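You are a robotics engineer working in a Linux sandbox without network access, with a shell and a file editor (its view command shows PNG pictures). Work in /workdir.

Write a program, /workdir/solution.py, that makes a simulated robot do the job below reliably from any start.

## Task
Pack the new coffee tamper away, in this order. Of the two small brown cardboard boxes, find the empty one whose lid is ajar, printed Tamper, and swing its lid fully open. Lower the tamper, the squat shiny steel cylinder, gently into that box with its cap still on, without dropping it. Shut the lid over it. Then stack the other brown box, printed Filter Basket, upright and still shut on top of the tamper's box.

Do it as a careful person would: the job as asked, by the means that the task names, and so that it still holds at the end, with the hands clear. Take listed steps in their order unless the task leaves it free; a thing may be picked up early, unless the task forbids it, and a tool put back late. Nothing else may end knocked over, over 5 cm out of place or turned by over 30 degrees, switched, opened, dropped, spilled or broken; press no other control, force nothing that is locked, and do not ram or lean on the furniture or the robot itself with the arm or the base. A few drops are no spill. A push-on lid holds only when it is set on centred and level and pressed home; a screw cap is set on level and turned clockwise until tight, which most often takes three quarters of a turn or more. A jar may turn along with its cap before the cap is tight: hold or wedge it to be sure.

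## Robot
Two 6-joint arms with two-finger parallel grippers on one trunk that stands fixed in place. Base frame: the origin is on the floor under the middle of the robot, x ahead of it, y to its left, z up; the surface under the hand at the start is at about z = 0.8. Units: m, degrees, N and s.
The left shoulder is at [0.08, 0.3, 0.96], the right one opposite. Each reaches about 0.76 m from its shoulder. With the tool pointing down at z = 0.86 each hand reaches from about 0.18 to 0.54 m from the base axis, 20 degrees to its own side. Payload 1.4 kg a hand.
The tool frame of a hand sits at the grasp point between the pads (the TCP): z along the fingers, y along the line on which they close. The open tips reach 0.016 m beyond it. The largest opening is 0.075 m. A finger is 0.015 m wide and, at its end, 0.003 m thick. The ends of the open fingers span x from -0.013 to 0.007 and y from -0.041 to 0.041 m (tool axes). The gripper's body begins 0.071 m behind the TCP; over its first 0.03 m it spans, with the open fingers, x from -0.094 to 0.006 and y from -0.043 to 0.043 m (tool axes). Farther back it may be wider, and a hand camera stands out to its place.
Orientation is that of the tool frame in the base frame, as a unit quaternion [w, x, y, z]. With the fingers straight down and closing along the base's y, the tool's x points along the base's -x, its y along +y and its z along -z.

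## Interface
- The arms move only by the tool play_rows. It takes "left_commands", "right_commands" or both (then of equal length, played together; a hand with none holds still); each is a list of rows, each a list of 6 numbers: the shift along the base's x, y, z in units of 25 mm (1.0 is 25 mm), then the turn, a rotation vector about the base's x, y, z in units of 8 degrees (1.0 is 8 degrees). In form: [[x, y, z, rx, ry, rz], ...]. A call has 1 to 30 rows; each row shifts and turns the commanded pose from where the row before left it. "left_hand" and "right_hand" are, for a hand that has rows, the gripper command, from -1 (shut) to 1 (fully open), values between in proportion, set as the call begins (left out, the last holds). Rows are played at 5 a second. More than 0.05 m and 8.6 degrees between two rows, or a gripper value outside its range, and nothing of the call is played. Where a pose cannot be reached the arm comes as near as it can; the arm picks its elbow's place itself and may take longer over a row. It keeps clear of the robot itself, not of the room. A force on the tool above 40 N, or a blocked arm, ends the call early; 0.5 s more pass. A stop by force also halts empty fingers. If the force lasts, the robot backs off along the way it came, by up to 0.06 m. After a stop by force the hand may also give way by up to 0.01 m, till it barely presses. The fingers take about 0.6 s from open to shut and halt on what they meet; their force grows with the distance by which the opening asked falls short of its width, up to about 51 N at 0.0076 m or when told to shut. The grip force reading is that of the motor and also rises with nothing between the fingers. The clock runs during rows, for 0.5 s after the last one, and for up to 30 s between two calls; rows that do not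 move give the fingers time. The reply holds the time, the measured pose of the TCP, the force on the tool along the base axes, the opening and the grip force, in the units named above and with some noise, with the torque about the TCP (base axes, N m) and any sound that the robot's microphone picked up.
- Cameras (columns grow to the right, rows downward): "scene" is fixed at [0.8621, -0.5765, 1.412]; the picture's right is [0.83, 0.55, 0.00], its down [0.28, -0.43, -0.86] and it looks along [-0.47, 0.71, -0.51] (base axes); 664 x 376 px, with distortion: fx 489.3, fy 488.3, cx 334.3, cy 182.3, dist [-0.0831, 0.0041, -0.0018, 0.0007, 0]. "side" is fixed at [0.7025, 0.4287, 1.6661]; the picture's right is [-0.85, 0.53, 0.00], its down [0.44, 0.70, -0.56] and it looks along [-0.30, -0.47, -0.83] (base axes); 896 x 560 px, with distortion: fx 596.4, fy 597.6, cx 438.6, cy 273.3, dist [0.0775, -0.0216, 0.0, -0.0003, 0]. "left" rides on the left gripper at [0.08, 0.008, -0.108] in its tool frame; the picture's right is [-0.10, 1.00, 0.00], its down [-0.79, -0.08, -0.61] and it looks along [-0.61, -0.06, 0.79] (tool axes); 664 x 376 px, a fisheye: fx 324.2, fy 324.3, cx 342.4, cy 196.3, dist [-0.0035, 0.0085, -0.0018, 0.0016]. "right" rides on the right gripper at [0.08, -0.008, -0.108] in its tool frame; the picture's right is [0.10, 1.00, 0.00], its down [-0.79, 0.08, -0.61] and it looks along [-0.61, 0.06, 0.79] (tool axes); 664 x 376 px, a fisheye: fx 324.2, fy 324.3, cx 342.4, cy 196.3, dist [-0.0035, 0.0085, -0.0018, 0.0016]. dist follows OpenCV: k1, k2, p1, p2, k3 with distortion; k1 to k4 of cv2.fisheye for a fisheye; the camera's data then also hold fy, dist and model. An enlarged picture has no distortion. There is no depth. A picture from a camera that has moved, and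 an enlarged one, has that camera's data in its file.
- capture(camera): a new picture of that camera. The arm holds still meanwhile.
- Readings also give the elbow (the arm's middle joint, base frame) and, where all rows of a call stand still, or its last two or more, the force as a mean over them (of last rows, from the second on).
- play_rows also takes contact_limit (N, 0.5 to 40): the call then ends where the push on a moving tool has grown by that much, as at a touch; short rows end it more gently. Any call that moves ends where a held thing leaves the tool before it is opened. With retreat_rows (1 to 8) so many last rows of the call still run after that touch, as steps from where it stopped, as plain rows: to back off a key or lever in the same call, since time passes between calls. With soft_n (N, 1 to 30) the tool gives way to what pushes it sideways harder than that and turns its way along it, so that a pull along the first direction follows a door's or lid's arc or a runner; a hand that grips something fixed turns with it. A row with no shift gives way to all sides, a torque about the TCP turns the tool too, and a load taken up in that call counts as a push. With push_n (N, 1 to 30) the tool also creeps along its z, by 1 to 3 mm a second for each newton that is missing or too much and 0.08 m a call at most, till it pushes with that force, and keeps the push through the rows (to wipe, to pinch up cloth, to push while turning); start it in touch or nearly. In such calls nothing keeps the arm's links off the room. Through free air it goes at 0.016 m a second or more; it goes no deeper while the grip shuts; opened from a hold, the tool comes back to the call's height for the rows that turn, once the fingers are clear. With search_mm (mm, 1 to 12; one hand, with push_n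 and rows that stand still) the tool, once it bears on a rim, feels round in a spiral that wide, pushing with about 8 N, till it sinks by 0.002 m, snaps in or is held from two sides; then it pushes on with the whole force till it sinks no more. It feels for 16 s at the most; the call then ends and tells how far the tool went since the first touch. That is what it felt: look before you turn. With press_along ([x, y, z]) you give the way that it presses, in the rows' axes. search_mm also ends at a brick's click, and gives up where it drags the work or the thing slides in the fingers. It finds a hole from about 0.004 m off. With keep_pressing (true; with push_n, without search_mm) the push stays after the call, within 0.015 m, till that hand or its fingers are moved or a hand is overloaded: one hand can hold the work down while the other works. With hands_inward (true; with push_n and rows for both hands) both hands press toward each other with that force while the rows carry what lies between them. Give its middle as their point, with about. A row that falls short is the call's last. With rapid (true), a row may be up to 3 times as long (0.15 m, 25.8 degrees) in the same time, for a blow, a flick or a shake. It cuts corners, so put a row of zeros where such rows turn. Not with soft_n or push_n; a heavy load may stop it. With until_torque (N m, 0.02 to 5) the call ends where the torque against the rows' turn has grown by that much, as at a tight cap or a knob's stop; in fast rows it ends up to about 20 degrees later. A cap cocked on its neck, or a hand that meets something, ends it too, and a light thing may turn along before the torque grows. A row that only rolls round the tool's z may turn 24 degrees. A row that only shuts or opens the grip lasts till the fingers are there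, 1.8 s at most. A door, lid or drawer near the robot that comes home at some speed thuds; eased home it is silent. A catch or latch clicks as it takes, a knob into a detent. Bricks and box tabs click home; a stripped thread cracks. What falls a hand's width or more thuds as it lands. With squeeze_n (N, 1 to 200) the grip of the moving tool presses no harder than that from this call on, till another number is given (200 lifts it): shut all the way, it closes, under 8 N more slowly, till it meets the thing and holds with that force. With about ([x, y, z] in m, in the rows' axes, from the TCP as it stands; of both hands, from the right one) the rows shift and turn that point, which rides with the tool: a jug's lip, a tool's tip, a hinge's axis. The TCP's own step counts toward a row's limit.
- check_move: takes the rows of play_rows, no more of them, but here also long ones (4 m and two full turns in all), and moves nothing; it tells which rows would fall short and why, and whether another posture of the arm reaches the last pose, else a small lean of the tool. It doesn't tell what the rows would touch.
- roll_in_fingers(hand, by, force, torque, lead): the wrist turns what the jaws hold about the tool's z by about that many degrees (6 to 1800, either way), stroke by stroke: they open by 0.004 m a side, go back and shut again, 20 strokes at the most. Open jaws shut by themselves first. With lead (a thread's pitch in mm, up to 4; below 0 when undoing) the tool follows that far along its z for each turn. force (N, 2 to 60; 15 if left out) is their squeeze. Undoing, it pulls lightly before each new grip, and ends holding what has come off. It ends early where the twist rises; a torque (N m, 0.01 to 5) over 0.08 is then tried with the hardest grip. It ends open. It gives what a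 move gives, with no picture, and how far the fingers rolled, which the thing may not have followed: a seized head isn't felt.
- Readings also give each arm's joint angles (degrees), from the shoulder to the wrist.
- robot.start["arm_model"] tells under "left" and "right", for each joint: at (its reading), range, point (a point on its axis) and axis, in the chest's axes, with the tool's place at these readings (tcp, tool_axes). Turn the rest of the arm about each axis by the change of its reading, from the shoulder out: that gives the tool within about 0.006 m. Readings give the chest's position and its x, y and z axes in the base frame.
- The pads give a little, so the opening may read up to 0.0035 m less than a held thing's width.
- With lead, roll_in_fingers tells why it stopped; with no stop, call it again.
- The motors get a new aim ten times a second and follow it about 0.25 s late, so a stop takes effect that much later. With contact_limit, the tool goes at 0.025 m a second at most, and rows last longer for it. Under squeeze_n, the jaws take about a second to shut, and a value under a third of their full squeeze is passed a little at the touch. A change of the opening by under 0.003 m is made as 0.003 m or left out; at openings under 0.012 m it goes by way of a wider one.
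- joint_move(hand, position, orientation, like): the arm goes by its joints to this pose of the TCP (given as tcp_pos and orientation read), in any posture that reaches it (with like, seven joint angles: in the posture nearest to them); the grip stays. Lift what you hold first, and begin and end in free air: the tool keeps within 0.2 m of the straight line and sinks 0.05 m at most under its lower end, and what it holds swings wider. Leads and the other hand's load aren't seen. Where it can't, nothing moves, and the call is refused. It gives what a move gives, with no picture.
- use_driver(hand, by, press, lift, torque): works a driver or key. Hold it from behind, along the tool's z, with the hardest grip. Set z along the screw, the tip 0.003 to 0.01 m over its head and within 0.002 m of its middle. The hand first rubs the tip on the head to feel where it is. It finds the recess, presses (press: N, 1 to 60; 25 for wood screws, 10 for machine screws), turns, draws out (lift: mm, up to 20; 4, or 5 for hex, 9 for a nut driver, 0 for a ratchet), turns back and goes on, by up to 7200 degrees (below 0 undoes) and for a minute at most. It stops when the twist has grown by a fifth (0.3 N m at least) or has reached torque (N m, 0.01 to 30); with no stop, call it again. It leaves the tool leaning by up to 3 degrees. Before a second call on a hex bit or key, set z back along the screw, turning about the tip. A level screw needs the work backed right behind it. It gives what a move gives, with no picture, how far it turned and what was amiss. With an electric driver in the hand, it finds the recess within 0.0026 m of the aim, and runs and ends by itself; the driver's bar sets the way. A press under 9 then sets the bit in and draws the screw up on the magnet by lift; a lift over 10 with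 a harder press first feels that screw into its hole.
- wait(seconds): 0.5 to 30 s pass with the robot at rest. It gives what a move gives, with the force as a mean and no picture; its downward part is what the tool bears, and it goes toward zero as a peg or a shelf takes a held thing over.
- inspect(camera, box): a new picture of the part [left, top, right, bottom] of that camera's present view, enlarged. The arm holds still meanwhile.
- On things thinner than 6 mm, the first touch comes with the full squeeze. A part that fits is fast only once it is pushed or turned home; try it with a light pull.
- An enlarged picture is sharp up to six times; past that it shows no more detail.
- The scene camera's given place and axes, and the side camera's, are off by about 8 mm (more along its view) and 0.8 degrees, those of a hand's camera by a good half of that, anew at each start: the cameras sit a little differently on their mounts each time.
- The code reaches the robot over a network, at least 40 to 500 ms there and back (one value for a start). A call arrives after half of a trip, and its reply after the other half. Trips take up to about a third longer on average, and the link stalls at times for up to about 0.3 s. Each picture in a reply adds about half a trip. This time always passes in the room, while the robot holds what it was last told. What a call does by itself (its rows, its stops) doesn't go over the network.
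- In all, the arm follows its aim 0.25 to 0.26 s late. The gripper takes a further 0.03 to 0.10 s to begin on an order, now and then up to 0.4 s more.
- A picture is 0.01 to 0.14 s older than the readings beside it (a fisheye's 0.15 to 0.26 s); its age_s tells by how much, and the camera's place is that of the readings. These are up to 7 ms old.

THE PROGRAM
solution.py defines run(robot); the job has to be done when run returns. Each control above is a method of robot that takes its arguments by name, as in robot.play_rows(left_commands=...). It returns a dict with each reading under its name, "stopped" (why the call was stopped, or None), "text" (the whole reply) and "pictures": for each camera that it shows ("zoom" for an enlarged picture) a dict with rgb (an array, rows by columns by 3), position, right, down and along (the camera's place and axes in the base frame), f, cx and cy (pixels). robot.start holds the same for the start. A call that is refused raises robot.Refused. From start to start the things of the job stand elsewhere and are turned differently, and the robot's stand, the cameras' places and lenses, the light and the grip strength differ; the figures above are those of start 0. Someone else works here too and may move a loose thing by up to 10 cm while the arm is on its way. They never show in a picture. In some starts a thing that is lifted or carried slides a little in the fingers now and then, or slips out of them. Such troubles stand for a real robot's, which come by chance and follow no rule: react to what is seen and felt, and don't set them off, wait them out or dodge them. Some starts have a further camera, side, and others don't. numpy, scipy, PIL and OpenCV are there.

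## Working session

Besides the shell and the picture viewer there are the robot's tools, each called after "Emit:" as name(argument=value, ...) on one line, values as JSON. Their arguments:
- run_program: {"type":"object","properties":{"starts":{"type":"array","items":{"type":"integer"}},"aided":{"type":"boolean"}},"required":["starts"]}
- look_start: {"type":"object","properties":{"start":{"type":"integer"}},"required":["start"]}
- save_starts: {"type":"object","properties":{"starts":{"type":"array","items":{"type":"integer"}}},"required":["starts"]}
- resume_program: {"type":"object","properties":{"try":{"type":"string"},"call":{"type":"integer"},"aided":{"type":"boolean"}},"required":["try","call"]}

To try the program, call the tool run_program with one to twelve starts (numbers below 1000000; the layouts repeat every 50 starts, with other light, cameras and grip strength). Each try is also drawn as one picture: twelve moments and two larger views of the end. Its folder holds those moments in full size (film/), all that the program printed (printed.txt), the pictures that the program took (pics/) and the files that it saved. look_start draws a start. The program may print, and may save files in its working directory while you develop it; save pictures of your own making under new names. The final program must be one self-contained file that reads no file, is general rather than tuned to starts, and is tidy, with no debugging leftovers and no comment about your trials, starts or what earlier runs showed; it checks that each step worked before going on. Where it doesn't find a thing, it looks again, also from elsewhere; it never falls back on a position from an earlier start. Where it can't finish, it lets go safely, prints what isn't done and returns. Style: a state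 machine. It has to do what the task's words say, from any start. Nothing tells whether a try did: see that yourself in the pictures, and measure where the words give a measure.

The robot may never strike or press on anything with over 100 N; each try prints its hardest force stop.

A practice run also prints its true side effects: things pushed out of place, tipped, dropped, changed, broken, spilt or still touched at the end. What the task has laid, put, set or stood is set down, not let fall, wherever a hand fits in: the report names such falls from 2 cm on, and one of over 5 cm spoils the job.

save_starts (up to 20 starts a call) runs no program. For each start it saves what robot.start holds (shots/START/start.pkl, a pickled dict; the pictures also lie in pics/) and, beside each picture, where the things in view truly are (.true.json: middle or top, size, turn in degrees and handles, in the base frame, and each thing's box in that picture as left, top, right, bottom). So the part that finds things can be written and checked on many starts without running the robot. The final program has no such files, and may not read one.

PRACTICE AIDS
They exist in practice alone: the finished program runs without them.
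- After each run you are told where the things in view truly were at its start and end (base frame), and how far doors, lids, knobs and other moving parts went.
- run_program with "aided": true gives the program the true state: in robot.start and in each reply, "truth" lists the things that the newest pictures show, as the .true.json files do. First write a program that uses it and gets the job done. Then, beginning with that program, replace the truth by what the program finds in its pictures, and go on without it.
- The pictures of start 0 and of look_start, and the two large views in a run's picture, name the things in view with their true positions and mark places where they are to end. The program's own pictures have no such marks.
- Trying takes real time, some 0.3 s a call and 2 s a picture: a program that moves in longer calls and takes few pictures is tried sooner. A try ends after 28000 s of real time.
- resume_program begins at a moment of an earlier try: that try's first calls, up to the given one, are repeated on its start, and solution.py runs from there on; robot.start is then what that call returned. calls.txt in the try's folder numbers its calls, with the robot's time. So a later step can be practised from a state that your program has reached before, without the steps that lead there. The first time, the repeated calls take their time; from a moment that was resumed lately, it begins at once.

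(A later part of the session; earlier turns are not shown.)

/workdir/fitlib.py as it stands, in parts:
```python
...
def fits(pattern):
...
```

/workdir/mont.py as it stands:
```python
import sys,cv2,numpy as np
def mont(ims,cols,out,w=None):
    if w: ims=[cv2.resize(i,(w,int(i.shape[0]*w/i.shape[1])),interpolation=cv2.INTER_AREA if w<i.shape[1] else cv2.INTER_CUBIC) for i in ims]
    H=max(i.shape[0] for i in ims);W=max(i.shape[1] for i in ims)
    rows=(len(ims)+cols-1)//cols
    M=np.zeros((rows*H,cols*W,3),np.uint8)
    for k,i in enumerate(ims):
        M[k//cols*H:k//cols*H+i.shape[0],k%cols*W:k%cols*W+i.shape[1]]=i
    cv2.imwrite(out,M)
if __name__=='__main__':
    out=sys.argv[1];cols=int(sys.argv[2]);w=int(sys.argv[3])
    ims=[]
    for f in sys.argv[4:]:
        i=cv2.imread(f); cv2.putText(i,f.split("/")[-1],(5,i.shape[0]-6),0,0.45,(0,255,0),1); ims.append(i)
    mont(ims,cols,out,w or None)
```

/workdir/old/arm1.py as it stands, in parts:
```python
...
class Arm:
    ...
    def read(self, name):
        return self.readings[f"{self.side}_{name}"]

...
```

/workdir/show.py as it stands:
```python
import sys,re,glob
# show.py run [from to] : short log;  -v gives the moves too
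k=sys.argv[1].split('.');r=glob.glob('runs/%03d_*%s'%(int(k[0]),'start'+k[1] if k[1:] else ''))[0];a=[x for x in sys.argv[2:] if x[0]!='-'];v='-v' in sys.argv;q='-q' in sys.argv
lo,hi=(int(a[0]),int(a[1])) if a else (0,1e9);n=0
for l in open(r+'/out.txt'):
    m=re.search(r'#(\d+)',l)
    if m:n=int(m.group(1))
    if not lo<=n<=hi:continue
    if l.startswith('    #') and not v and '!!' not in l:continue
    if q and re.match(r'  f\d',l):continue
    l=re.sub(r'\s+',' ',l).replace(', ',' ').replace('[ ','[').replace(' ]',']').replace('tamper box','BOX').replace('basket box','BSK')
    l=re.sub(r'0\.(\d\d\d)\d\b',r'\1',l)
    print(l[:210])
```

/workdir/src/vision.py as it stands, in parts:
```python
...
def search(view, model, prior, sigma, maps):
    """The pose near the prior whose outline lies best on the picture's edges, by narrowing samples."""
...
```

```bash
cd /workdir && python3 show.py 19.11 6 49 -v | cut -c1-175
```

```text
 #6 t14 r n14 [268 -321 991] lag [0.4 0.5 -1.8] F [1.4 -0.3 1.8] op 075 0.0 | B[555 -153 834]/0 L44.3 [701 -42 845]/180 
== SURVEY #6 
 f0 #8 rec BOX [779.6 -26.2 793.4] yaw -168.5 tilt [-0.6 -0.3] lid 40.2 m0.15 s0.36 l0.43 v1.00 ERR [224. 126.5 -6.6] y0.5 l-4.1 
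 f1 #8 rec BSK [817.4 -28.2 786.6] yaw 45.8 tilt [0. -0.4] lid 0.0 m0.18 s0.41 l0.50 v1.00 ERR [53.5 -274.6 -13.4] y2.8 l0.0 
 f2 #9 rec BOX [768.6 242.5 792.6] yaw -47.0 tilt [0. 2.7] lid 17.2 m0.68 s0.70 l0.63 v1.00 ERR [213.6 398.4 -7.4] y32.0 l-27.1 
 f3 #9 rec BSK [769. 243.4 796.] yaw 42.8 tilt [-0.1 -0.8] lid 0.0 m0.77 s0.79 l0.50 v1.00 ERR [4.8 -3.4 -4.] y-0.2 l0.0 
 f4 #10 rec BOX [561. -159.3 800.4] yaw 11.4 tilt [0.3 0.4] lid 44.7 m0.78 s0.85 l0.85 v1.00 ERR [6.3 -5.9 0.4] y0.4 l0.4 
 f5 #10 rec BSK [558.9 -169. 786.] yaw 12.1 tilt [-0.1 -3.1] lid 0.0 m0.59 s0.67 l0.50 v1.00 ERR [-205.2 -418.2 -14.1] y-30.9 l0.0 
 f6 #11 rec tamper [706.6 -45.4 805.9] yaw -0.0 tilt [0.3 0.2] lid 0.0 m0.79 s0.79 l0.50 v1.00 ERR [5.9 -3.3 0.9] y-0.0 l0.0 
== OPEN_LID #12 
 plan ('left' 'tilt 62' 'over 2' 0.075) 
 #13 t26 l n21 [531 -070 943] lag [0.3 -0.5 2.4] F [-6.4 3.0 -0.6] op 075 0.0 | B[555 -153 834]/0 L44.3 [701 -42 845]/180 
 f7 #14 fit BOX [552.2 -153.4 793.] yaw 10.6 tilt [3.6 -1.2] lid 43.7 m0.69 s0.69 l0.62 v0.78 ERR [0.9 -1.6 -7.1] y-0.4 l-0.6 
 #15 t29 l n10 [542 -112 914] lag [-0.7 -0.3 -0.8] F [-4.2 2.9 -0.2] op 075 0.1 | B[555 -153 834]/0 L44.3 [701 -42 845]/180 
 f8 #16 fit BOX [555.3 -155.9 795.4] yaw 13.1 tilt [3. -0.7] lid 45.3 m0.72 s0.72 l0.70 v0.83 ERR [3.5 -3.6 -4.7] y2.1 l1.0 
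 #17 t30 l n2 [540 -116 910] lag [0.9 1.1 7.1] F [6.9 -4.5 -0.3] op 075 0.0 | B[555 -153 834]/0 L44.3 [701 -42 845]/180 
 #18 t32 l n3 [541 -117 917] lag [0.1 0.5 -1.2] F [4.2 -1.9 -0.1] op 075 0.0 | B[555 -153 834]/0 L44.3 [701 -42 845]/180 
 f9 #19 fit BOX [555. -153.6 794.3] yaw 13.9 tilt [3.8 -2.4] lid 44.8 m0.75 s0.75 l0.81 v0.81 ERR [4. -3.2 -5.9] y2.9 l0.5 
 #20 t35 l n9 [549 -144 0.896] lag [-0.8 -1.3 -6.7] F [-12.1 8.7 -0.7] op 075 0.1 | B[555 -153 834]/0 L44.3 [701 -42 845]/180 
 #21 t36 l n3 [0.549 -144 895] lag [-0.9 -0.6 -4.9] F [-1.8 0.3 1.6] op 075 0.0 | B[555 -153 834]/0 L44.3 [701 -42 845]/180 
 #22 t38 l n3 [547 -145 885] lag [0.7 0.1 4.7] F [-6.6 5.3 0.5] op 075 0.0 | B[555 -153 834]/0 L44.3 [701 -42 845]/180 
 #23 t39 l n3 [547 -145 884] lag [0.5 -0.4 3.8] F [1.9 -0.4 0.9] op 075 0.1 | B[555 -153 834]/0 L44.3 [701 -42 845]/180 
 #24 t40 l n3 [548 -146 0.888] lag [-0.2 0.2 0.7] F [-0.7 1.0 -1.7] op 075 0.1 | B[555 -153 834]/0 L44.3 [701 -42 845]/180 
 f10 #25 fit BOX [555.7 -154.5 797.5] yaw 11.4 tilt [2.8 -1.4] lid 44.0 m0.72 s0.72 l0.66 v0.84 ERR [3.6 -2.9 -2.6] y0.4 l-0.3 
 #26 t42 l n2 [547 -146 889] lag [1.2 1.8 1.4] F [5.7 -5.0 -0.5] op 075 0.0 | B[555 -153 834]/0 L44.3 [701 -42 845]/180 
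 #27 t43 l n3 [549 -144 890] lag [-0.7 -1. 0.9] F [3.0 -2.4 -1.7] op 075 0.1 | B[555 -153 834]/0 L44.3 [701 -42 845]/180 
 f11 #28 fit BOX [558.1 -152. 797.6] yaw 11.5 tilt [2.7 -1.5] lid 44.1 m0.75 s0.75 l0.72 v0.81 ERR [5.9 -0.5 -2.5] y0.5 l-0.2 
 #29 t46 l n7 [533 -147 916] lag [-1.8 0.4 -1.1] F [0.8 -0.5 -2.4] op 075 0.1 | B[553 -153 835]/3 L49.2 [701 -42 845]/180 
 #30 t48 l n8 [0.508 -151 935] lag [0.9 -1.1 -1.3] F [6.7 -4.3 -0.3] op 075 0.1 | B[550 -154 838]/8 L57.8 [701 -42 845]/180 
 #31 t50 l n7 [0.483 -158 939] lag [-0.4 0.6 0.] F [10.4 -8.0 1.6] op 075 0.1 | B[556 -153 834]/0 L48.7 [701 -42 845]/180 
 #32 t52 l n7 [457 -161 0.928] lag [0.2 -1.1 -0.2] F [9.8 -7.1 0.7] op 075 0.1 | B[556 -153 834]/0 L48.7 [701 -42 845]/180 
 #33 t54 l n6 [440 -166 910] lag [0.1 0.9 -0.1] F [4.4 -4.0 -0.6] op 075 0.0 | B[556 -153 834]/0 L48.7 [701 -42 845]/180 
 #34 t56 l n3 [0.45 -163 918] lag [0.7 0.5 -2.8] F [-4.3 3.1 -0.9] op 075 0.1 | B[556 -153 834]/0 L48.7 [701 -42 845]/180 
 #35 t58 l n7 [443 -121 947] lag [-1.4 0.1 3.2] F [3.6 -3.9 0.2] op 075 0.1 | B[556 -153 834]/0 L48.7 [701 -42 845]/180 
 f12 #36 fit BOX [558.4 -147.3 790.] yaw 11.9 tilt [2.3 -0.6] lid 142.9 m0.52 s0.52 l0.28 v0.66 ERR [4.8 5.1 -10.] y0.9 l94.2 
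OPEN_LID: the BOX isn't where it was last seen 
== RECOVER #36 
 #37 t62 l n7 [0.443 -120 944] lag [0.6 -0.8 3.] F [1.5 -0.3 1.2] op 075 0.1 | B[556 -153 834]/0 L48.7 [701 -42 845]/180 
 #38 t63 l n4 [0.443 -120 944] lag [0.6 -0.8 3.1] F [0.6 -1.8 0.7] op 075 0.1 | B[556 -153 834]/0 L48.7 [701 -42 845]/180 
 #39 t66 l n9 [436 -0.08 981] lag [-1.4 1.9 -1.8] F [2.6 -2.7 -0.2] op 075 0.0 | B[556 -153 834]/0 L48.7 [701 -42 845]/180 
 #40 t70 l n20 [267 320 993] lag [1. 0.6 -3.4] F [2.0 -1.0 1.2] op 075 0.1 | B[556 -153 834]/0 L48.7 [701 -42 845]/180 
== SURVEY #40 
 f13 #42 rec BOX [561.9 -157.5 802.5] yaw 11.5 tilt [0.3 0.4] lid 151.3 m0.37 s0.62 l0.25 v1.00 ERR [6.2 -4. 2.5] y0.5 l102.6 
 f14 #43 rec tamper [706.7 -45.2 806.4] yaw -0.0 tilt [0.3 0.2] lid 0.0 m0.79 s0.79 l0.50 v1.00 ERR [6. -3. 1.4] y-0.0 l0.0 
 f15 #44 rec BSK [768.9 243.4 796.1] yaw 42.7 tilt [-0.1 -0.7] lid 0.0 m0.76 s0.79 l0.50 v1.00 ERR [4.8 -3.4 -3.9] y-0.3 l0.0 
 f16 #45 rec BOX [801.4 -47.8 800.9] yaw -112.6 tilt [0.9 0.6] lid 151.5 m0.17 s0.26 l0.37 v1.00 ERR [246.4 105.8 0.8] y-33.6 l102.8 
 f17 #46 rec BOX [559.7 -168.4 786.3] yaw -77.9 tilt [0.4 -0.9] lid 160.3 m0.54 s0.61 l0.31 v1.00 ERR [4.1 -16.4 -13.7] y1.1 l111.6 
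 f18 #47 rec BOX [276.2 -267.5 803.2] yaw 0.5 tilt [0.1 0.6] lid 155.1 m0.02 s0.29 l0.56 v1.00 ERR [-279.7 -113.9 3.2] y-10.5 l106.4 
 f19 #48 rec BOX [274.3 -112.2 802.6] yaw -0.1 tilt [0.9 -0.5] lid 156.0 m0.01 s0.30 l0.57 v1.00 ERR [-280.8 40.3 2.6] y-11.1 l107.3 
== PICK #49 
 plan ('right' 63 (0.054 -0.003 0.3) -2 'cost 9.1' [0.43 0.0 0.8] 'turn' 42) 
```

```bash
cd /workdir && cat > t_open.py <<'E'
import glob,re,sys
for r in sorted(glob.glob('runs/0*')):
    if int(r[5:8])<int(sys.argv[1]): continue
    try: L=open(r+'/out.txt').read().split('\n')
    except: continue
    st=None;cur=None
    for l in L+['== END #0']:
        if l.startswith('=='):
            if cur and cur[1]: print(r[5:],st[:4],cur[0],' '.join(cur[1][-9:]))
            st=l.split()[1]; cur=['',[]] if st in sys.argv[2:] else None
        elif cur is not None:
            if l.startswith('  plan'): cur[0]=re.sub(r"[',()]",'',l[7:])
            m=re.search(r'\]/(\d+) L([\d.]+)',l)
            if m:
                s='%s/%.0f'%(m.group(1),float(m.group(2)))
                if not cur[1] or cur[1][-1]!=s: cur[1].append(s)
E
python3 t_open.py 8 OPEN_LID | cut -c1-150; echo; python3 t_open.py 12 SHUT_LID | cut -c1-150
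```

```text
012_start0 OPEN left tilt 30 over -7 0.075 0/44 0/62 0/84 0/109 0/135 1/150 0/150
012_start0 OPEN right tilt 30 over -8 0.0 18/150 0/150
013_start0 OPEN left tilt 30 over -7 0.075 0/44 0/61 0/84 0/108 0/132 1/150 0/150
016_start0 OPEN left tilt 30 over -7 0.075 0/44 0/60 0/85 0/108 0/131 1/150 0/150
016_start1 OPEN right tilt 38 over -12 0.0 0/44 0/62 0/88 0/111 0/135 2/150 0/150
016_start2 OPEN left tilt 38 over 8 0.075 0/44 2/56 0/85 0/110 0/133 2/150 0/150
016_start2 OPEN left tilt 38 over 7 0.075 0/150 10/150 8/150 11/150 12/150 19/148 20/148 12/148
017_start0 OPEN left tilt 54 over -7 0.075 0/44
017_start0 OPEN left tilt 38 over -21 0.0 0/44
017_start0 OPEN left tilt 38 over -21 0.0 0/44
017_start0 OPEN left tilt 38 over -21 0.0 0/44
017_start1 OPEN right tilt 38 over -12 0.0 0/44 0/62 0/86 0/110 0/132 1/150 0/150
017_start2 OPEN left tilt 38 over 8 0.075 0/44 0/59 0/85 0/108 0/134 2/150 0/150
017_start2 OPEN right tilt 46 over -7 0.075 0/150
018_start0 OPEN left tilt 30 over -7 0.075 0/44 0/61 0/84 0/108 0/133 0/150
018_start1 OPEN right tilt 38 over -11 0.0 0/44 0/64 0/86 0/112 0/132 1/150 0/150
018_start11 OPEN left tilt 62 over 2 0.075 0/44 0/61 0/86 0/110 0/135 1/150 0/150
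018_start2 OPEN left tilt 38 over 8 0.075 0/44 1/53 0/86 0/110 0/133 1/150 0/150
018_start45 OPEN right tilt 14 over -5 0.075 0/44 0/62 0/86 0/110 0/133 1/150 0/150
019_start11 OPEN left tilt 62 over 2 0.075 0/44 3/49 8/58 0/49
019_start13 OPEN right tilt 14 over 11 0.075 0/44 1/60 0/90 0/111 0/135 4/150 0/150
019_start3 OPEN left tilt 38 over -7 0.075 0/44 0/42
019_start3 OPEN right tilt 6 over 5 0.075 0/42 0/63 0/87 0/111 0/134 6/150 1/150 0/150
019_start4 OPEN right tilt 22 over -5 0.075 0/44 0/61 0/85 0/108 0/133 1/150 0/150
019_start45 OPEN right tilt 14 over -5 0.075 0/44 0/63 0/86 0/110 0/135 2/150 0/150
019_start5 OPEN right tilt 14 over 1 0.075 0/44 1/60 0/86 0/112 0/136 6/150 1/150 0/150
019_start6 OPEN right tilt 14 over -0 0.075 0/44 0/62 0/84 0/110 0/130 3/150 0/150
019_start7 OPEN right tilt 14 over -10 0.075 0/44 0/61 0/85 0/110 0/132 3/150 0/150

013_start0 SHUT left tilt 30 over -7 0.075 0/150 0/128 0/100 0/76 0/50 0/25 0/4
017_start1 SHUT right tilt 46 over 12 0.075 0/150 0/129 0/99 0/77 0/51 0/24 0/8
017_start2 SHUT left tilt 38 over -10 0.0 0/150 0/128 0/98 0/75 0/52 0/28 0/7
018_start0 SHUT left tilt 30 over -7 0.075 0/150 0/128 0/100 0/75 0/50 0/24 0/3
018_start1 SHUT right tilt 46 over 11 0.075 0/150 0/128 0/100 0/76 0/52 0/26 0/6
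018_start2 SHUT left tilt 38 over -11 0.0 0/150 0/126 0/97 0/74 0/50 0/27 0/6
018_start45 SHUT right tilt 14 over -9 0.075 0/150 0/126 0/102 0/76 0/51 0/28 0/3
019_start13 SHUT right tilt 22 over -6 0.0 0/150 0/129 0/104 0/79 0/54 0/35 0/14 0/0
019_start4 SHUT right tilt 14 over -4 0.075 0/150 0/126 0/100 0/76 0/52 0/27 0/4
019_start45 SHUT right tilt 14 over -2 0.075 0/150 0/124 0/100 0/74 0/51 0/25 0/3
019_start5 SHUT right tilt 14 over -8 0.075 0/150 0/127 0/101 0/77 0/55 0/32 0/10
019_start6 SHUT right tilt 14 over -7 0.075 0/150 0/127 0/104 0/80 0/56 0/30 0/4
019_start7 SHUT right tilt 14 over -4 0.075 0/150 0/126 0/102 0/78 0/52 0/28 0/5
```

```bash
cd /workdir && python3 show.py 19.6 132 171 -v | cut -c1-175
```

```text
 #132 t214 l n3 [646 243 882] lag [0.5 -0.1 1.] F [-0.7 -0.2 0.0] op 074 0.0 | B[317 -117 834]/0 L-0.0 [646 243 832]/0 
 f44 #133 fit BSK [649.5 243.2 796.8] yaw 10.8 tilt [0.3 0.8] lid 0.0 m0.84 s0.84 l0.50 v0.81 ERR [3.9 1. -3.2] y1.8 l0.0 
 #134 t217 l n8 [645 243 847] lag [0.5 -0.2 -1.8] F [0.2 0.7 1.0] op 074 0.0 | B[317 -117 834]/0 L-0.0 [646 243 832]/0 
 f45 #135 fit BSK [648.6 241.1 796.4] yaw 11.2 tilt [2.2 0.5] lid -0.0 m0.91 s0.91 l0.50 v0.80 ERR [4.9 -1.4 -3.7] y2.2 l-0.0 
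 #136 t218 l n2 [0.645 240 842] lag [1.8 0.3 3.3] F [-6.4 1.8 -0.1] op 074 0.0 | B[317 -117 834]/0 L-0.0 [646 243 832]/0 
 #137 t219 l n3 [648 240 847] lag [-2.5 -0. -2.] F [-0.4 0.4 -0.9] op 074 0.0 | B[317 -117 834]/0 L-0.0 [646 243 832]/0 
 #138 t220 l n3 [0.646 240 846] lag [0.7 -0.2 -0.1] F [-2.0 0.4 -1.4] op 074 0.0 | B[317 -117 834]/0 L-0.0 [646 243 832]/0 
 f46 #139 fit BSK [648.8 241.2 796.9] yaw 10.9 tilt [2.3 0.5] lid -0.0 m0.91 s0.91 l0.50 v0.79 ERR [5.2 -1.3 -3.1] y1.9 l-0.0 
 #140 t223 l n7 [645 240 846] lag [0.9 0.4 -1.1] F [-4.1 0.8 -0.4] op 066 14.0 | B[317 -117 834]/0 L-0.0 [646 243 832]/0 
 f47 #141 fit BSK [648.6 241.3 796.1] yaw 11.4 tilt [4.1 0.5] lid 0.0 m0.86 s0.86 l0.50 v0.77 ERR [7. -1.1 -4.] y2.4 l0.0 
== STACK #141 
 #142 t230 l n30 [445 -065 931] lag [-47.7 -31.9 19.8] F [5.4 -3.0 0.8] op 066 14.8 | B[317 -117 834]/0 L-0.0 [446 -68 917]/1 
 #143 t232 l n6 [397 -095 946] lag [0.8 -1.7 5.4] F [2.5 -1.8 -1.2] op 066 14.5 | B[317 -117 834]/0 L-0.0 [397 -100 931]/4 
 f48 #144 fit BSK [396.4 -98.5 895.2] yaw -89.4 tilt [0.7 -2.2] lid 0.0 m0.80 s0.80 l0.50 v0.77 ERR [0.2 -0.8 -3.8] y1.6 l0.0 
 f49 #144 fit BOX [311. -117.3 799.4] yaw 93.6 tilt [2.8 -0.6] lid -1.0 m0.70 s0.70 l0.58 v0.60 ERR [-3.1 -0.9 -0.7] y2.6 l-1.0 
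 #145 t235 l n10 [319 -115 0.947] lag [-1.2 1.5 -2.9] F [3.2 -3.9 0.1] op 066 14.9 | B[317 -117 834]/0 L-0.0 [318 -120 932]/5 
 #146 t236 l n3 [317 -113 939] lag [0.1 -0.4 -2.4] F [2.5 -0.2 0.6] op 066 14.1 | B[317 -117 834]/0 L-0.0 [316 -119 925]/6 
 f50 #147 fit BSK [315.1 -117.8 888.3] yaw -86.4 tilt [3.2 -1.1] lid 0.0 m0.83 s0.83 l0.50 v0.77 ERR [2.4 0.1 -4.8] y1.6 l0.0 
 f51 #147 fit BOX [313.3 -124. 797.8] yaw 93.3 tilt [3.3 -1.4] lid -1.2 m0.69 s0.69 l0.69 v0.40 ERR [-0.3 -8.5 -2.3] y2.3 l-1.2 
 #148 t238 l n6 [0.319 -119 928] lag [1.7 -1.9 2.3] F [-3.0 4.0 -2.1] op 066 14.6 | B[317 -117 834]/0 L-0.0 [318 -125 914]/5 
 #149 t239 l n3 [320 -122 930] lag [-0.5 0.9 -0.6] F [-1.9 2.7 0.3] op 066 14.2 | B[317 -117 834]/0 L-0.0 [320 -128 916]/6 
 f52 #150 fit BSK [318. -126.5 878.9] yaw -86.8 tilt [2.9 -1.9] lid 0.0 m0.81 s0.81 l0.50 v0.77 ERR [1. -0.5 -5.2] y1.2 l0.0 
 f53 #150 fit BOX [313.3 -130.8 797.9] yaw 93.2 tilt [3. -1.7] lid -1.1 m0.63 s0.63 l0.66 v0.33 ERR [-0.5 -15.5 -2.2] y2.2 l-1.1 
 #151 t241 l n3 [320 -128 929] lag [0.2 -0.8 1.8] F [-3.5 3.5 -1.5] op 066 14.5 | B[317 -117 834]/0 L-0.0 [320 -134 915]/6 
 f54 #152 fit BSK [318. -132.4 878.1] yaw -86.8 tilt [2.9 -1.7] lid 0.0 m0.82 s0.82 l0.50 v0.77 ERR [1. -0.1 -5.] y1.2 l0.0 
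 f55 #152 fit BOX [313.8 -136. 797.9] yaw 93.1 tilt [2.9 -1.9] lid -1.1 m0.70 s0.70 l0.75 v0.33 ERR [-0.1 -21. -2.2] y2.1 l-1.1 
 #153 t243 l n3 [321 -135 933] lag [-1.1 1. -2.] F [-3.0 4.6 -1.5] op 066 14.0 | B[317 -117 834]/0 L-0.0 [321 -141 918]/6 
 f56 #154 fit BSK [319. -139.8 881.7] yaw -87.0 tilt [2.8 -1.6] lid 0.0 m0.82 s0.82 l0.50 v0.77 ERR [0.9 -0.5 -4.4] y1.0 l0.0 
 f57 #154 fit BOX [313.8 -144.1 797.9] yaw 92.9 tilt [2.7 -2.1] lid -1.1 m0.69 s0.69 l0.72 v0.36 ERR [-0.3 -29.3 -2.2] y1.9 l-1.1 
 #155 t245 l n3 [320 -143 930] lag [-0. -0.1 0.8] F [-2.2 5.3 -1.1] op 066 14.6 | B[317 -117 834]/0 L-0.0 [319 -148 916]/5 
 f58 #156 fit BSK [317.8 -146.9 879.2] yaw -86.9 tilt [2.8 -1.9] lid 0.0 m0.83 s0.83 l0.50 v0.77 ERR [1.7 -0.8 -4.9] y1.1 l0.0 
 f59 #156 fit BOX [314. -150. 798.] yaw 93.1 tilt [2.9 -2.3] lid -1.1 m0.70 s0.70 l0.74 v0.33 ERR [0. -35.4 -2.2] y2.1 l-1.1 
 #157 t246 l n3 [319 -148 925] lag [0.9 -1.2 0.5] F [-3.6 4.9 -0.6] op 066 14.5 | B[317 -117 834]/0 L-0.0 [318 -154 910]/5 
 #158 t248 l n7 [0.32 -150 925] lag [0.2 0.7 -1.4] F [0.8 0.3 1.2] op 066 14.0 | B[317 -117 834]/0 L-0.0 [319 -155 910]/5 
 #159 t250 l n7 [320 -151 923] lag [-0.3 1.5 -2.5] F [0.1 0.2 1.1] op 066 14.2 | B[317 -117 834]/0 L-0.0 [320 -156 908]/5 
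 #160 t252 l n7 [320 -151 922] lag [-0.1 2. -3.8] F [1.2 0.3 2.0] op 066 14.3 | B[317 -117 834]/0 L-0.0 [320 -157 907]/5 
 #161 t254 l n7 [320 -151 919] lag [-0.3 1.8 -3.2] F [1.7 0.3 1.6] op 066 14.3 | B[317 -117 834]/0 L-0.0 [319 -156 904]/5 
 #162 t256 l n7 [320 -152 919] lag [-0.6 2.5 -5.6] F [1.7 0.2 3.0] op 066 14.1 | B[317 -117 834]/0 L-0.0 [320 -157 904]/5 
 #163 t258 l n7 [320 -152 919] lag [0.5 -0.1 -0.2] F [-2.5 3.8 -1.4] op 066 14.2 | B[317 -117 834]/0 L-0.0 [320 -157 904]/5 
 #164 t260 l n4 [320 -152 919] lag [0.2 0.4 -0.4] F [-2.9 4.0 -1.2] op 074 0.0 | B[317 -117 834]/0 L-0.0 [320 -194 834]/90 
 #165 t262 l n11 [320 -127 950] lag [-0.5 0.7 2.3] F [1.2 -3.3 -0.6] op 074 0.1 | B[317 -117 834]/0 L-0.0 [320 -194 834]/90 
 #166 t264 l n6 [319 -101 985] lag [0. 0.4 -1.7] F [-1.1 -1.5 -1.4] op 074 0.0 | B[317 -117 834]/0 L-0.0 [320 -194 834]/90 
 f60 #167 fit BSK [328.1 -151.5 873.2] yaw -88.4 tilt [1.6 -1.5] lid -0.0 m0.44 s0.44 l0.50 v0.85 ERR [9.8 41. 71.2] y-0.4 l-0.4 
STACK: the BSK isn't where it was last seen 
== RECOVER #167 
 #168 t267 l n7 [318 -100 986] lag [0.7 -0.7 -1.] F [-1.5 0.5 -2.3] op 074 0.1 | B[317 -117 834]/0 L-0.0 [320 -194 834]/90 
 #169 t268 l n4 [318 -0.101 986] lag [0.6 -0.6 -1.1] F [-1.7 0.9 -1.2] op 074 0.0 | B[317 -117 834]/0 L-0.0 [320 -194 834]/90 
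 #170 t271 l n9 [318 -063 1.0277] lag [-0.7 -0.3 2.4] F [-0.7 -0.9 -1.4] op 074 0.0 | B[317 -117 834]/0 L-0.0 [320 -194 834]/90 
 #171 t275 l n18 [269 321 995] lag [-0.7 -0.8 -5.6] F [1.5 0.6 2.0] op 074 0.1 | B[317 -117 834]/0 L-0.0 [320 -194 834]/90 
== SURVEY #171 
```

```bash
cd /workdir && R=runs/019_start6; python3 mont.py v/a.png 4 300 $R/fit_049.jpg $R/fit_051.jpg $R/fit_053.jpg $R/fit_059.jpg; ls $R/pics | sed -n 28,45p | tr '\n' ' '
```

```text
018_right.png 021_right.json 021_right.png 023_right.json 023_right.png 025_right.json 025_right.png 036_right.json 036_right.png 040_left.json 040_left.png 042_left.json 042_left.png 046_left.json 046_left.png 049_left.json 049_left.png 053_left.json 
```

View /workdir/v/a.png

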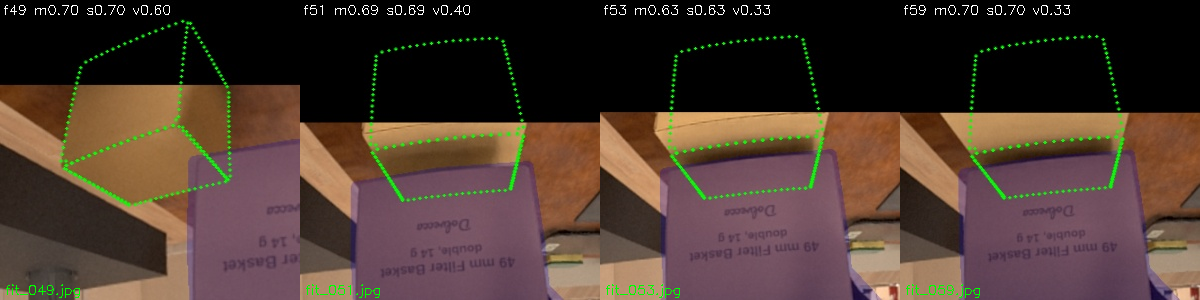

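```bash
cd /workdir && python3 show.py 19.45 228 280 -v | cut -c1-165; python3 - <<'E'
import pickle,numpy as np
F=pickle.load(open('runs/019_start45/fits.pkl','rb'))
last={}
for f in F:
    for n,t in f['truth'].items():
        if n in('coffee tamper','tamper box','basket box') or 'centre' not in t: continue
        c=np.array(t['centre'])
        if n not in last or np.linalg.norm(c-last[n])>0.004: print(f['n'],n,c,t.get('tilt'),t.get('size')); last[n]=c
E
```

```text
 f83 #228 fit BOX [377.9 -159.5 800.4] yaw -56.0 tilt [1.2 -2.4] lid -0.2 m0.66 s0.66 l0.80 v1.00 ERR [-2.8 -1. 0.4] y3.0 l-0.2 
== PICK #228 
 plan None 
 #229 t377 r n13 [271 -322 994] lag [-2.9 1.1 -4.6] F [2.5 0.9 1.8] op 075 0.0 | B[382 -161 834]/0 L-0.0 [792 213 832]/0 
 #230 t381 l n17 [614 234 958] lag [1.6 1.8 1.9] F [-3.9 0.9 -0.1] op 075 0.2 | B[382 -161 834]/0 L-0.0 [792 213 832]/0 
 f84 #231 fit BSK [800.6 202.3 818.4] yaw -39.4 tilt [-3.3 3.6] lid 0.0 m0.82 s0.82 l0.50 v1.00 ERR [5.2 -6.9 18.2] y-0.4 l0.0 
 plan None 
== NUDGE #231 
 plan nudge ('left' 'tilt 58' 'turn 18') 
 #232 t385 l n9 [661 230 912] lag [-1.6 -1.4 -4.3] F [-0.7 1.0 1.7] op 075 0.1 | B[382 -161 834]/0 L-0.0 [792 213 832]/0 
 #233 t391 l n7 [0.661 229 910] lag [-1.5 -0.7 -2.] F [-0.3 -0.6 1.1] op 000 0.0 | B[382 -161 834]/0 L-0.0 [792 213 832]/0 
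 f85 #234 fit BSK [798.6 207.5 818.1] yaw -39.9 tilt [-3.1 3.7] lid 0.0 m0.78 s0.78 l0.50 v0.99 ERR [3.4 -1.7 17.9] y-0.9 l0.0 
 #235 t394 l n10 [701 228 874] lag [0.6 0.4 -0.8] F [-6.4 0.3 0.2] op 000 0.1 | B[382 -161 834]/0 L-0.0 [792 213 832]/0 
 f86 #236 fit BSK [792.4 213.3 816.9] yaw -39.4 tilt [-2.6 3.7] lid 0.0 m0.78 s0.78 l0.50 v0.86 ERR [-2.3 4.2 16.7] y-0.4 l0.0 
 #237 t396 l n2 [695 235 864] lag [1. -1.1 9.4] F [5.4 -0.4 -2.6] op 000 0.0 | B[382 -161 834]/0 L-0.0 [792 213 832]/0 
 #238 t397 l n3 [0.697 234 874] lag [-0.4 -0. -2.2] F [5.1 0.0 -0.9] op 000 0.0 | B[382 -161 834]/0 L-0.0 [792 213 832]/0 
 f87 #239 fit BSK [792.2 212.7 819.2] yaw -39.4 tilt [-2.8 3.8] lid 0.0 m0.80 s0.80 l0.50 v0.86 ERR [-2.7 3.7 19.] y-0.4 l0.0 
 #240 t400 l n8 [728 228 857] lag [-1.6 0. -8.3] F [-7.2 1.3 0.6] op 000 0.1 | B[382 -161 834]/0 L-0.0 [792 213 832]/0 
 #241 t401 l n3 [727 227 850] lag [0.1 1.1 -0.5] F [-3.1 0.2 0.9] op 000 0.1 | B[382 -161 834]/0 L-0.0 [792 213 832]/0 
 #242 t403 l n3 [726 227 848] lag [0.3 0.6 0.5] F [-4.2 0.0 1.0] op 000 0.0 | B[382 -161 834]/0 L-0.0 [792 213 832]/0 
 f88 #243 fit BSK [795.1 210.5 815.3] yaw -39.3 tilt [-2.9 3.6] lid 0.0 m0.84 s0.84 l0.50 v0.71 ERR [0.1 1.3 15.1] y-0.3 l0.0 
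 #244 t404 l n2 [729 226 843] lag [0.3 -1.2 1.7] F [-7.9 0.7 1.5] op 000 0.1 | B[382 -161 834]/0 L-0.0 [792 213 832]/0 
 #245 t406 l n3 [730 226 844] lag [-0.2 -0.2 0.1] F [-6.2 1.5 0.8] op 000 0.1 | B[382 -161 834]/0 L-0.0 [792 213 832]/0 
 f89 #246 fit BSK [794.8 210.1 815.9] yaw -39.4 tilt [-2.8 3.7] lid 0.0 m0.88 s0.88 l0.50 v0.66 ERR [-0.1 0.9 15.7] y-0.4 l0.0 
 #247 t410 l n16 [750 195 849] lag [-1.2 -0.3 -1.2] F [-9.0 2.1 1.2] op 000 0.0 | B[382 -161 834]/0 L-0.0 [809 199 832]/0 
 #248 t412 l n8 [728 225 835] lag [1.9 0.6 9.] F [7.3 -1.8 -1.2] op 000 0.0 | B[382 -161 834]/0 L-0.0 [810 199 832]/0 
 #249 t415 l n10 [656 0.239 900] lag [-1.9 0. -3.9] F [4.5 -0.1 -1.1] op 000 0.0 | B[382 -161 834]/0 L-0.0 [810 199 832]/0 
 f90 #250 fit BSK [807.1 196.3 822.9] yaw -20.5 tilt [-3.2 3.1] lid 0.0 m0.81 s0.81 l0.50 v0.94 ERR [-6.2 0.5 22.7] y0.5 l0.0 
== PICK #250 
 plan ('left' 69 (0.05 -0.021 4.0) 0 'cost 8.0' None 'turn' 0) 
 #251 t418 l n8 [701 238 930] lag [-1. -0.3 -5.] F [-5.5 -0.5 -0.2] op 000 0.1 | B[382 -161 834]/0 L-0.0 [810 199 832]/0 
 #252 t420 l n4 [701 238 0.929] lag [-0.6 -0.3 -3.8] F [-5.5 -0.2 0.4] op 075 0.1 | B[382 -161 834]/0 L-0.0 [810 199 832]/0 
 f91 #253 fit BSK [810. 195.9 820.3] yaw -22.5 tilt [-2.7 3.1] lid 0.0 m0.86 s0.86 l0.50 v0.80 ERR [-2.9 0.2 20.1] y-1.5 l0.0 
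 #254 t424 l n15 [779 210 902] lag [1.3 0.1 -2.5] F [-12.7 0.8 -0.2] op 075 0.1 | B[382 -161 834]/0 L-0.0 [810 199 832]/0 
 f92 #255 fit BSK [810. 195.6 816.7] yaw -22.6 tilt [-2.3 2.8] lid 0.0 m0.96 s0.96 l0.50 v0.62 ERR [-2.4 -0.4 16.6] y-1.6 l0.0 
 #256 t426 l n2 [781 0.21 896] lag [-0.3 0.3 0.4] F [-11.3 1.2 0.8] op 075 0.1 | B[382 -161 834]/0 L-0.0 [810 199 832]/0 
 f93 #257 fit BSK [810.3 195.9 816.6] yaw -22.7 tilt [-2.3 2.8] lid 0.0 m0.96 s0.96 l0.50 v0.68 ERR [-2.2 -0.1 16.5] y-1.7 l0.0 
 #258 t428 l n6 [782 209 877] lag [-0. 0.3 -1.5] F [-3.7 1.0 1.6] op 075 0.1 | B[382 -161 834]/0 L-0.0 [810 199 832]/0 
 f94 #259 fit BSK [809.1 198.1 816.4] yaw -21.6 tilt [-3.3 3.3] lid -0.0 m0.85 s0.85 l0.50 v0.85 ERR [-4.3 2.6 16.2] y-0.6 l-0.0 
 #260 t430 l n2 [0.78 211 868] lag [-0.3 0.1 6.9] F [9.1 0.0 -0.9] op 075 0.1 | B[382 -161 834]/0 L-0.0 [810 199 832]/0 
 #261 t431 l n3 [779 211 869] lag [1.2 -0.1 4.7] F [5.6 -1.1 -1.3] op 075 0.0 | B[382 -161 834]/0 L-0.0 [810 199 832]/0 
 #262 t432 l n3 [779 0.212 871] lag [0.2 -0.1 2.8] F [9.6 -1.1 -1.6] op 075 0.1 | B[382 -161 834]/0 L-0.0 [810 199 832]/0 
 #263 t434 l n3 [779 0.212 873] lag [0.3 0. 1.4] F [4.7 0.2 -1.5] op 075 0.0 | B[382 -161 834]/0 L-0.0 [810 199 832]/0 
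 f95 #264 fit BSK [809.3 199.2 819.] yaw -22.2 tilt [-4. 3.4] lid 0.0 m0.91 s0.91 l0.50 v0.79 ERR [-5. 3.8 18.8] y-1.2 l0.0 
 #265 t436 l n3 [780 212 875] lag [0.4 0.4 0.8] F [1.8 0.3 -2.7] op 075 0.1 | B[382 -161 834]/0 L-0.0 [810 199 832]/0 
 #266 t437 l n3 [780 212 876] lag [0.3 0.2 0.9] F [-0.3 0.3 -1.6] op 075 0.0 | B[382 -161 834]/0 L-0.0 [810 199 832]/0 
 f96 #267 fit BSK [809.3 199.9 818.9] yaw -21.9 tilt [-3.8 3.3] lid -0.0 m0.89 s0.89 l0.50 v0.83 ERR [-4.7 4.3 18.7] y-0.9 l-0.0 
 #268 t440 l n7 [780 212 880] lag [-1.3 1.1 -3.6] F [3.6 -1.1 -0.4] op 067 8.8 | B[382 -161 834]/0 L-0.0 [811 200 832]/0 
 f97 #269 fit BSK [811.2 199.6 819.1] yaw -19.0 tilt [-4.2 3.4] lid -0.0 m0.82 s0.82 l0.50 v0.85 ERR [-4.2 3.1 18.8] y-0.0 l-0.0 
== STACK #269 
 #270 t447 l n30 [471 -087 967] lag [-39.7 -9.8 -5.6] F [4.8 -3.9 -1.6] op 067 9.7 | B[382 -161 834]/0 L-0.0 [494 -102 915]/8 
 #271 t449 l n5 [434 -095 966] lag [-2.9 -1.3 -4.8] F [2.5 -3.5 -0.3] op 067 9.2 | B[382 -161 834]/0 L-0.0 [457 -110 915]/9 
 f98 #272 fit BSK [448.5 -116.1 901.6] yaw -56.2 tilt [0.8 -2.3] lid 0.0 m0.88 s0.88 l0.50 v0.85 ERR [-7.6 -8.6 18.6] y-0.2 l-1.3 
 f99 #272 fit BOX [371.4 -178.5 822.8] yaw -60.2 tilt [0.3 5.3] lid -0.5 m0.80 s0.80 l0.89 v0.64 ERR [-10.3 -11.9 22.5] y-1.2 l-0.5 
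STACK: the box has moved 
== GIVE_UP #272 
Not done: stack the BSK on it. 
 plan ('left' 69 (0.05 -0.021 4.0) 0 'cost 5.8' [0.43 0.04 0.8] 'turn' 270) 
== SET_ASIDE #272 
 #273 t454 l n14 [416 064 892] lag [0.2 -0.8 -3.1] F [2.0 -2.2 -0.3] op 067 9.1 | B[382 -161 834]/0 L-0.0 [437 43 843]/5 
 f100 #274 fit BSK [430.3 40.1 828.1] yaw -59.0 tilt [-0.3 0.5] lid 0.0 m0.80 s0.80 l0.50 v0.85 ERR [-7.1 -2.3 17.1] y1.0 l-1.3 
 #275 t456 l n7 [418 062 882] lag [-1.3 1.6 -6.1] F [-3.1 1.1 3.8] op 067 8.9 | B[382 -161 834]/0 L-0.0 [440 40 835]/4 
 #276 t458 l n7 [418 061 882] lag [-1.4 2.6 -8.2] F [-2.1 1.4 2.8] op 067 9.1 | B[382 -161 834]/0 L-0.0 [441 39 835]/4 
 #277 t460 l n7 [417 061 882] lag [1. 0.6 -0.6] F [0.3 0.4 -2.4] op 067 8.9 | B[382 -161 834]/0 L-0.0 [440 40 835]/4 
 #278 t462 l n4 [416 061 881] lag [1.6 0.7 0.3] F [0.0 0.4 -3.5] op 074 0.0 | B[382 -161 834]/0 L-0.0 [439 41 832]/0 
 #279 t465 l n9 [379 135 921] lag [-0.6 -0.4 -1.3] F [4.4 -1.7 -1.2] op 074 0.0 | B[382 -161 834]/0 L-0.0 [439 41 832]/0 
 f101 #280 fit BSK [432.7 35. 818.8] yaw -60.1 tilt [-0.2 2.] lid 0.0 m0.84 s0.84 l0.50 v0.67 ERR [-6.6 -3.8 18.8] y0.9 l0.0 
== RECOVER #280 
8 tamper box lid [ 0.387 -0.157  0.894] None None
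8 tamping mat [ 0.61  -0.38   0.803] 0 [0.2, 0.13, 0.006]
8 espresso cup [0.59  0.55  0.828] 0 [0.084, 0.06, 0.056]
8 milk pitcher [0.701 0.435 0.847] 0 [0.113, 0.077, 0.095]
8 kitchen scale [ 0.63  -0.61   0.809] 0 [0.17, 0.22, 0.018]
8 kitchen scale tare button [ 0.544 -0.665  0.819] None None
8 bubble wrap [0.694 0.031 0.803] None None
8 basket box lid [0.795 0.21  0.864] None None
8 teaspoon [ 0.765 -0.41   0.807] 0 [0.14, 0.029, 0.014]
8 tamper cap [0.701 0.008 0.818] 180 [0.058, 0.057, 0.026]
8 sugar bowl [ 0.79  -0.495  0.82 ] 0 [0.084, 0.084, 0.04]
35 tamper box lid [ 0.355 -0.105  0.888] None None
37 latte cup [0.806 0.021 0.839] 0 [0.14, 0.121, 0.078]
37 marker pen [ 0.909 -0.204  0.805] 90 [0.009, 0.009, 0.112]
37 marker cap [ 0.952 -0.178  0.805] 90 [0.011, 0.01, 0.032]
37 cotton cord [ 0.976 -0.239  0.805] None None
40 large saucer [1.023 0.195 0.813] 0 [0.178, 0.174, 0.025]
50 tamper cap [0.385 0.041 0.838] 178 [0.058, 0.057, 0.026]
63 tamper cap [0.386 0.043 0.815] 176 [0.058, 0.057, 0.026]
76 tamper cap [ 0.378 -0.231  0.902] 177 [0.058, 0.057, 0.026]
84 tamper cap [ 0.388 -0.16   0.891] 179 [0.058, 0.057, 0.026]
99 tamper cap [ 0.402 -0.39   0.928] 177 [0.058, 0.057, 0.026]
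105 tamper cap [ 0.37  -0.241  0.897] 178 [0.058, 0.057, 0.026]
109 tamper cap [ 0.384 -0.156  0.892] 178 [0.058, 0.057, 0.026]
113 tamper cap [ 0.386 -0.159  0.889] 179 [0.058, 0.057, 0.026]
126 tamper cap [ 0.4   -0.387  0.931] 179 [0.058, 0.057, 0.026]
132 tamper cap [ 0.369 -0.243  0.899] 177 [0.058, 0.057, 0.026]
137 tamper cap [ 0.381 -0.157  0.891] 179 [0.058, 0.057, 0.026]
139 tamper cap [ 0.384 -0.161  0.888] 179 [0.058, 0.057, 0.026]
147 tamper box lid [ 0.351 -0.107  0.888] None None
147 tamper cap [ 0.397 -0.39   0.928] 179 [0.058, 0.057, 0.026]
153 tamper cap [ 0.367 -0.242  0.899] 178 [0.058, 0.057, 0.026]
162 tamper cap [ 0.38  -0.158  0.893] 178 [0.058, 0.057, 0.026]
166 tamper cap [ 0.383 -0.16   0.887] 179 [0.058, 0.057, 0.026]
177 tamper cap [ 0.397 -0.389  0.93 ] 179 [0.058, 0.057, 0.026]
183 tamper cap [ 0.363 -0.242  0.896] 178 [0.058, 0.057, 0.026]
188 tamper cap [ 0.379 -0.158  0.89 ] 178 [0.058, 0.057, 0.026]
192 tamper cap [ 0.382 -0.162  0.888] 179 [0.058, 0.057, 0.026]
206 tamper cap [ 0.381 -0.161  0.815] 180 [0.058, 0.057, 0.026]
228 tamper box lid [ 0.384 -0.164  0.868] None None
231 glass carafe [0.854 0.522 0.871] 0 [0.083, 0.083, 0.141]
231 steam wand [0.901 0.554 0.984] None None
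231 brew lever [0.647 0.67  1.048] None None
234 steam knob [0.95  0.55  1.028] None None
250 basket box lid [0.814 0.198 0.864] None None
255 lever espresso machine plug [1.138 0.41  0.93 ] 90 [0.036, 0.04, 0.043]
272 basket box lid [ 0.46  -0.118  0.947] None None
272 latte cup [0.8   0.013 0.839] 0 [0.14, 0.121, 0.078]
274 espresso cup [0.575 0.46  0.828] 0 [0.084, 0.06, 0.056]
274 basket box lid [0.44  0.036 0.876] None None
280 basket box lid [0.442 0.037 0.864] None None
```

```bash
cd /workdir && cat > t_obj.py <<'E'
import pickle,sys,glob,numpy as np
k=sys.argv[1].split('.');r=glob.glob('runs/%03d_*start%s'%(int(k[0]),k[1]))[0]
log,start=pickle.load(open(r+'/log.pkl','rb'))
last={};seen={}
for i,(name,kw,st,pics) in enumerate(log,1):
    for t in st.get('truth',[]):
        n=t['name']
        if 'centre' not in t or any(w in n for w in ('tamper','basket','espresso cup')): continue
        c=np.array(t['centre'])
        if n in last and np.linalg.norm(c-last[n])>0.0025: print('#%d (last seen #%d)'%(i,seen[n]),n,last[n],'->',c,t.get('tilt')); last[n]=c
        last.setdefault(n,c); seen[n]=i
E
python3 t_obj.py 19.45; for s in 3 4 5 6 7 11 13; do echo $s; python3 t_obj.py 19.$s; done; sed -n 268,273p runs/019_start45/calls.txt | cut -c1-200; ls runs/019_start45/film
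```

```text
#270 (last seen #269) latte cup [0.806 0.021 0.839] -> [0.8   0.013 0.839] 0
3
4
5
6
7
11
13
#44 (last seen #43) bubble wrap [0.744 0.081 0.803] -> [0.741 0.082 0.803] None
268 440.2 s play_rows
269 440.5 s capture
270 447.4 s play_rows
271 449.2 s play_rows
272 449.4 s capture
273 453.6 s play_rows
00_0s.png
01_20s.png
02_48s.png
03_69s.png
04_97s.png
05_130s.png
06_170s.png
07_210s.png
08_257s.png
09_304s.png
10_397s.png
11_475s.png
```

```bash
cd /workdir && python3 - <<'E'
import pickle,numpy as np
log,start=pickle.load(open('runs/019_start45/log.pkl','rb'))
p=np.array(log[268][2]['left_tcp_pos']); rows=np.array(log[269][1]['left_commands'])
print(((p+np.cumsum(rows[:,:3],0)*0.025)*1000).round().astype(int)[4:20].tolist())
E
cat off.py | head -40; ls runs/019_start45/pics | head -8
```

```text
[[782, 212, 886], [783, 212, 900], [783, 212, 910], [779, 204, 908], [775, 190, 913], [767, 170, 911], [758, 151, 914], [748, 132, 912], [738, 114, 914], [727, 96, 918], [714, 79, 923], [702, 63, 927], [688, 47, 931], [674, 31, 935], [659, 17, 939], [644, 3, 943]]
import pickle,sys,glob,time
from devlib import *;from tab import truth
for f in('head','vision','arm','plan'):exec(open(f'src/{f}.py').read())
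def setup(s):
    st=pickle.load(open(f'shots/{s}/start.pkl','rb'));T=truth(s)
    arms=[Arm(None,x,dict(st)) for x in('left','right')]
    box=Thing('tamper box',Box(.066,.068,.068))
    tm=Thing('coffee tamper',Tamper(),.049,50,5.5,((.032,.003,0),(.054,-.003,.3)))
    bb=Thing('basket box',Box(.068,.068,.064,True),.068,12,.5,((.034,.002,0),(.046,.002,.3),(.046,-.016,1),(.05,-.021,4)))
    for t in(box,tm,bb):t.pose=truth_pose(globals(),T,t.name)
    tb=Table([box,tm,bb]);vs=[View(st['pictures'][c]) for c in CAMS]
    for v in vs:
        for a in arms:a.mask(v)
        tb.carve(v)
    return st,arms,tb,box,tm,bb,vs
CAMS=('scene','side')
000_left.json
000_left.png
000_right.json
000_right.png
000_scene.json
000_scene.png
000_side.json
000_side.png
```

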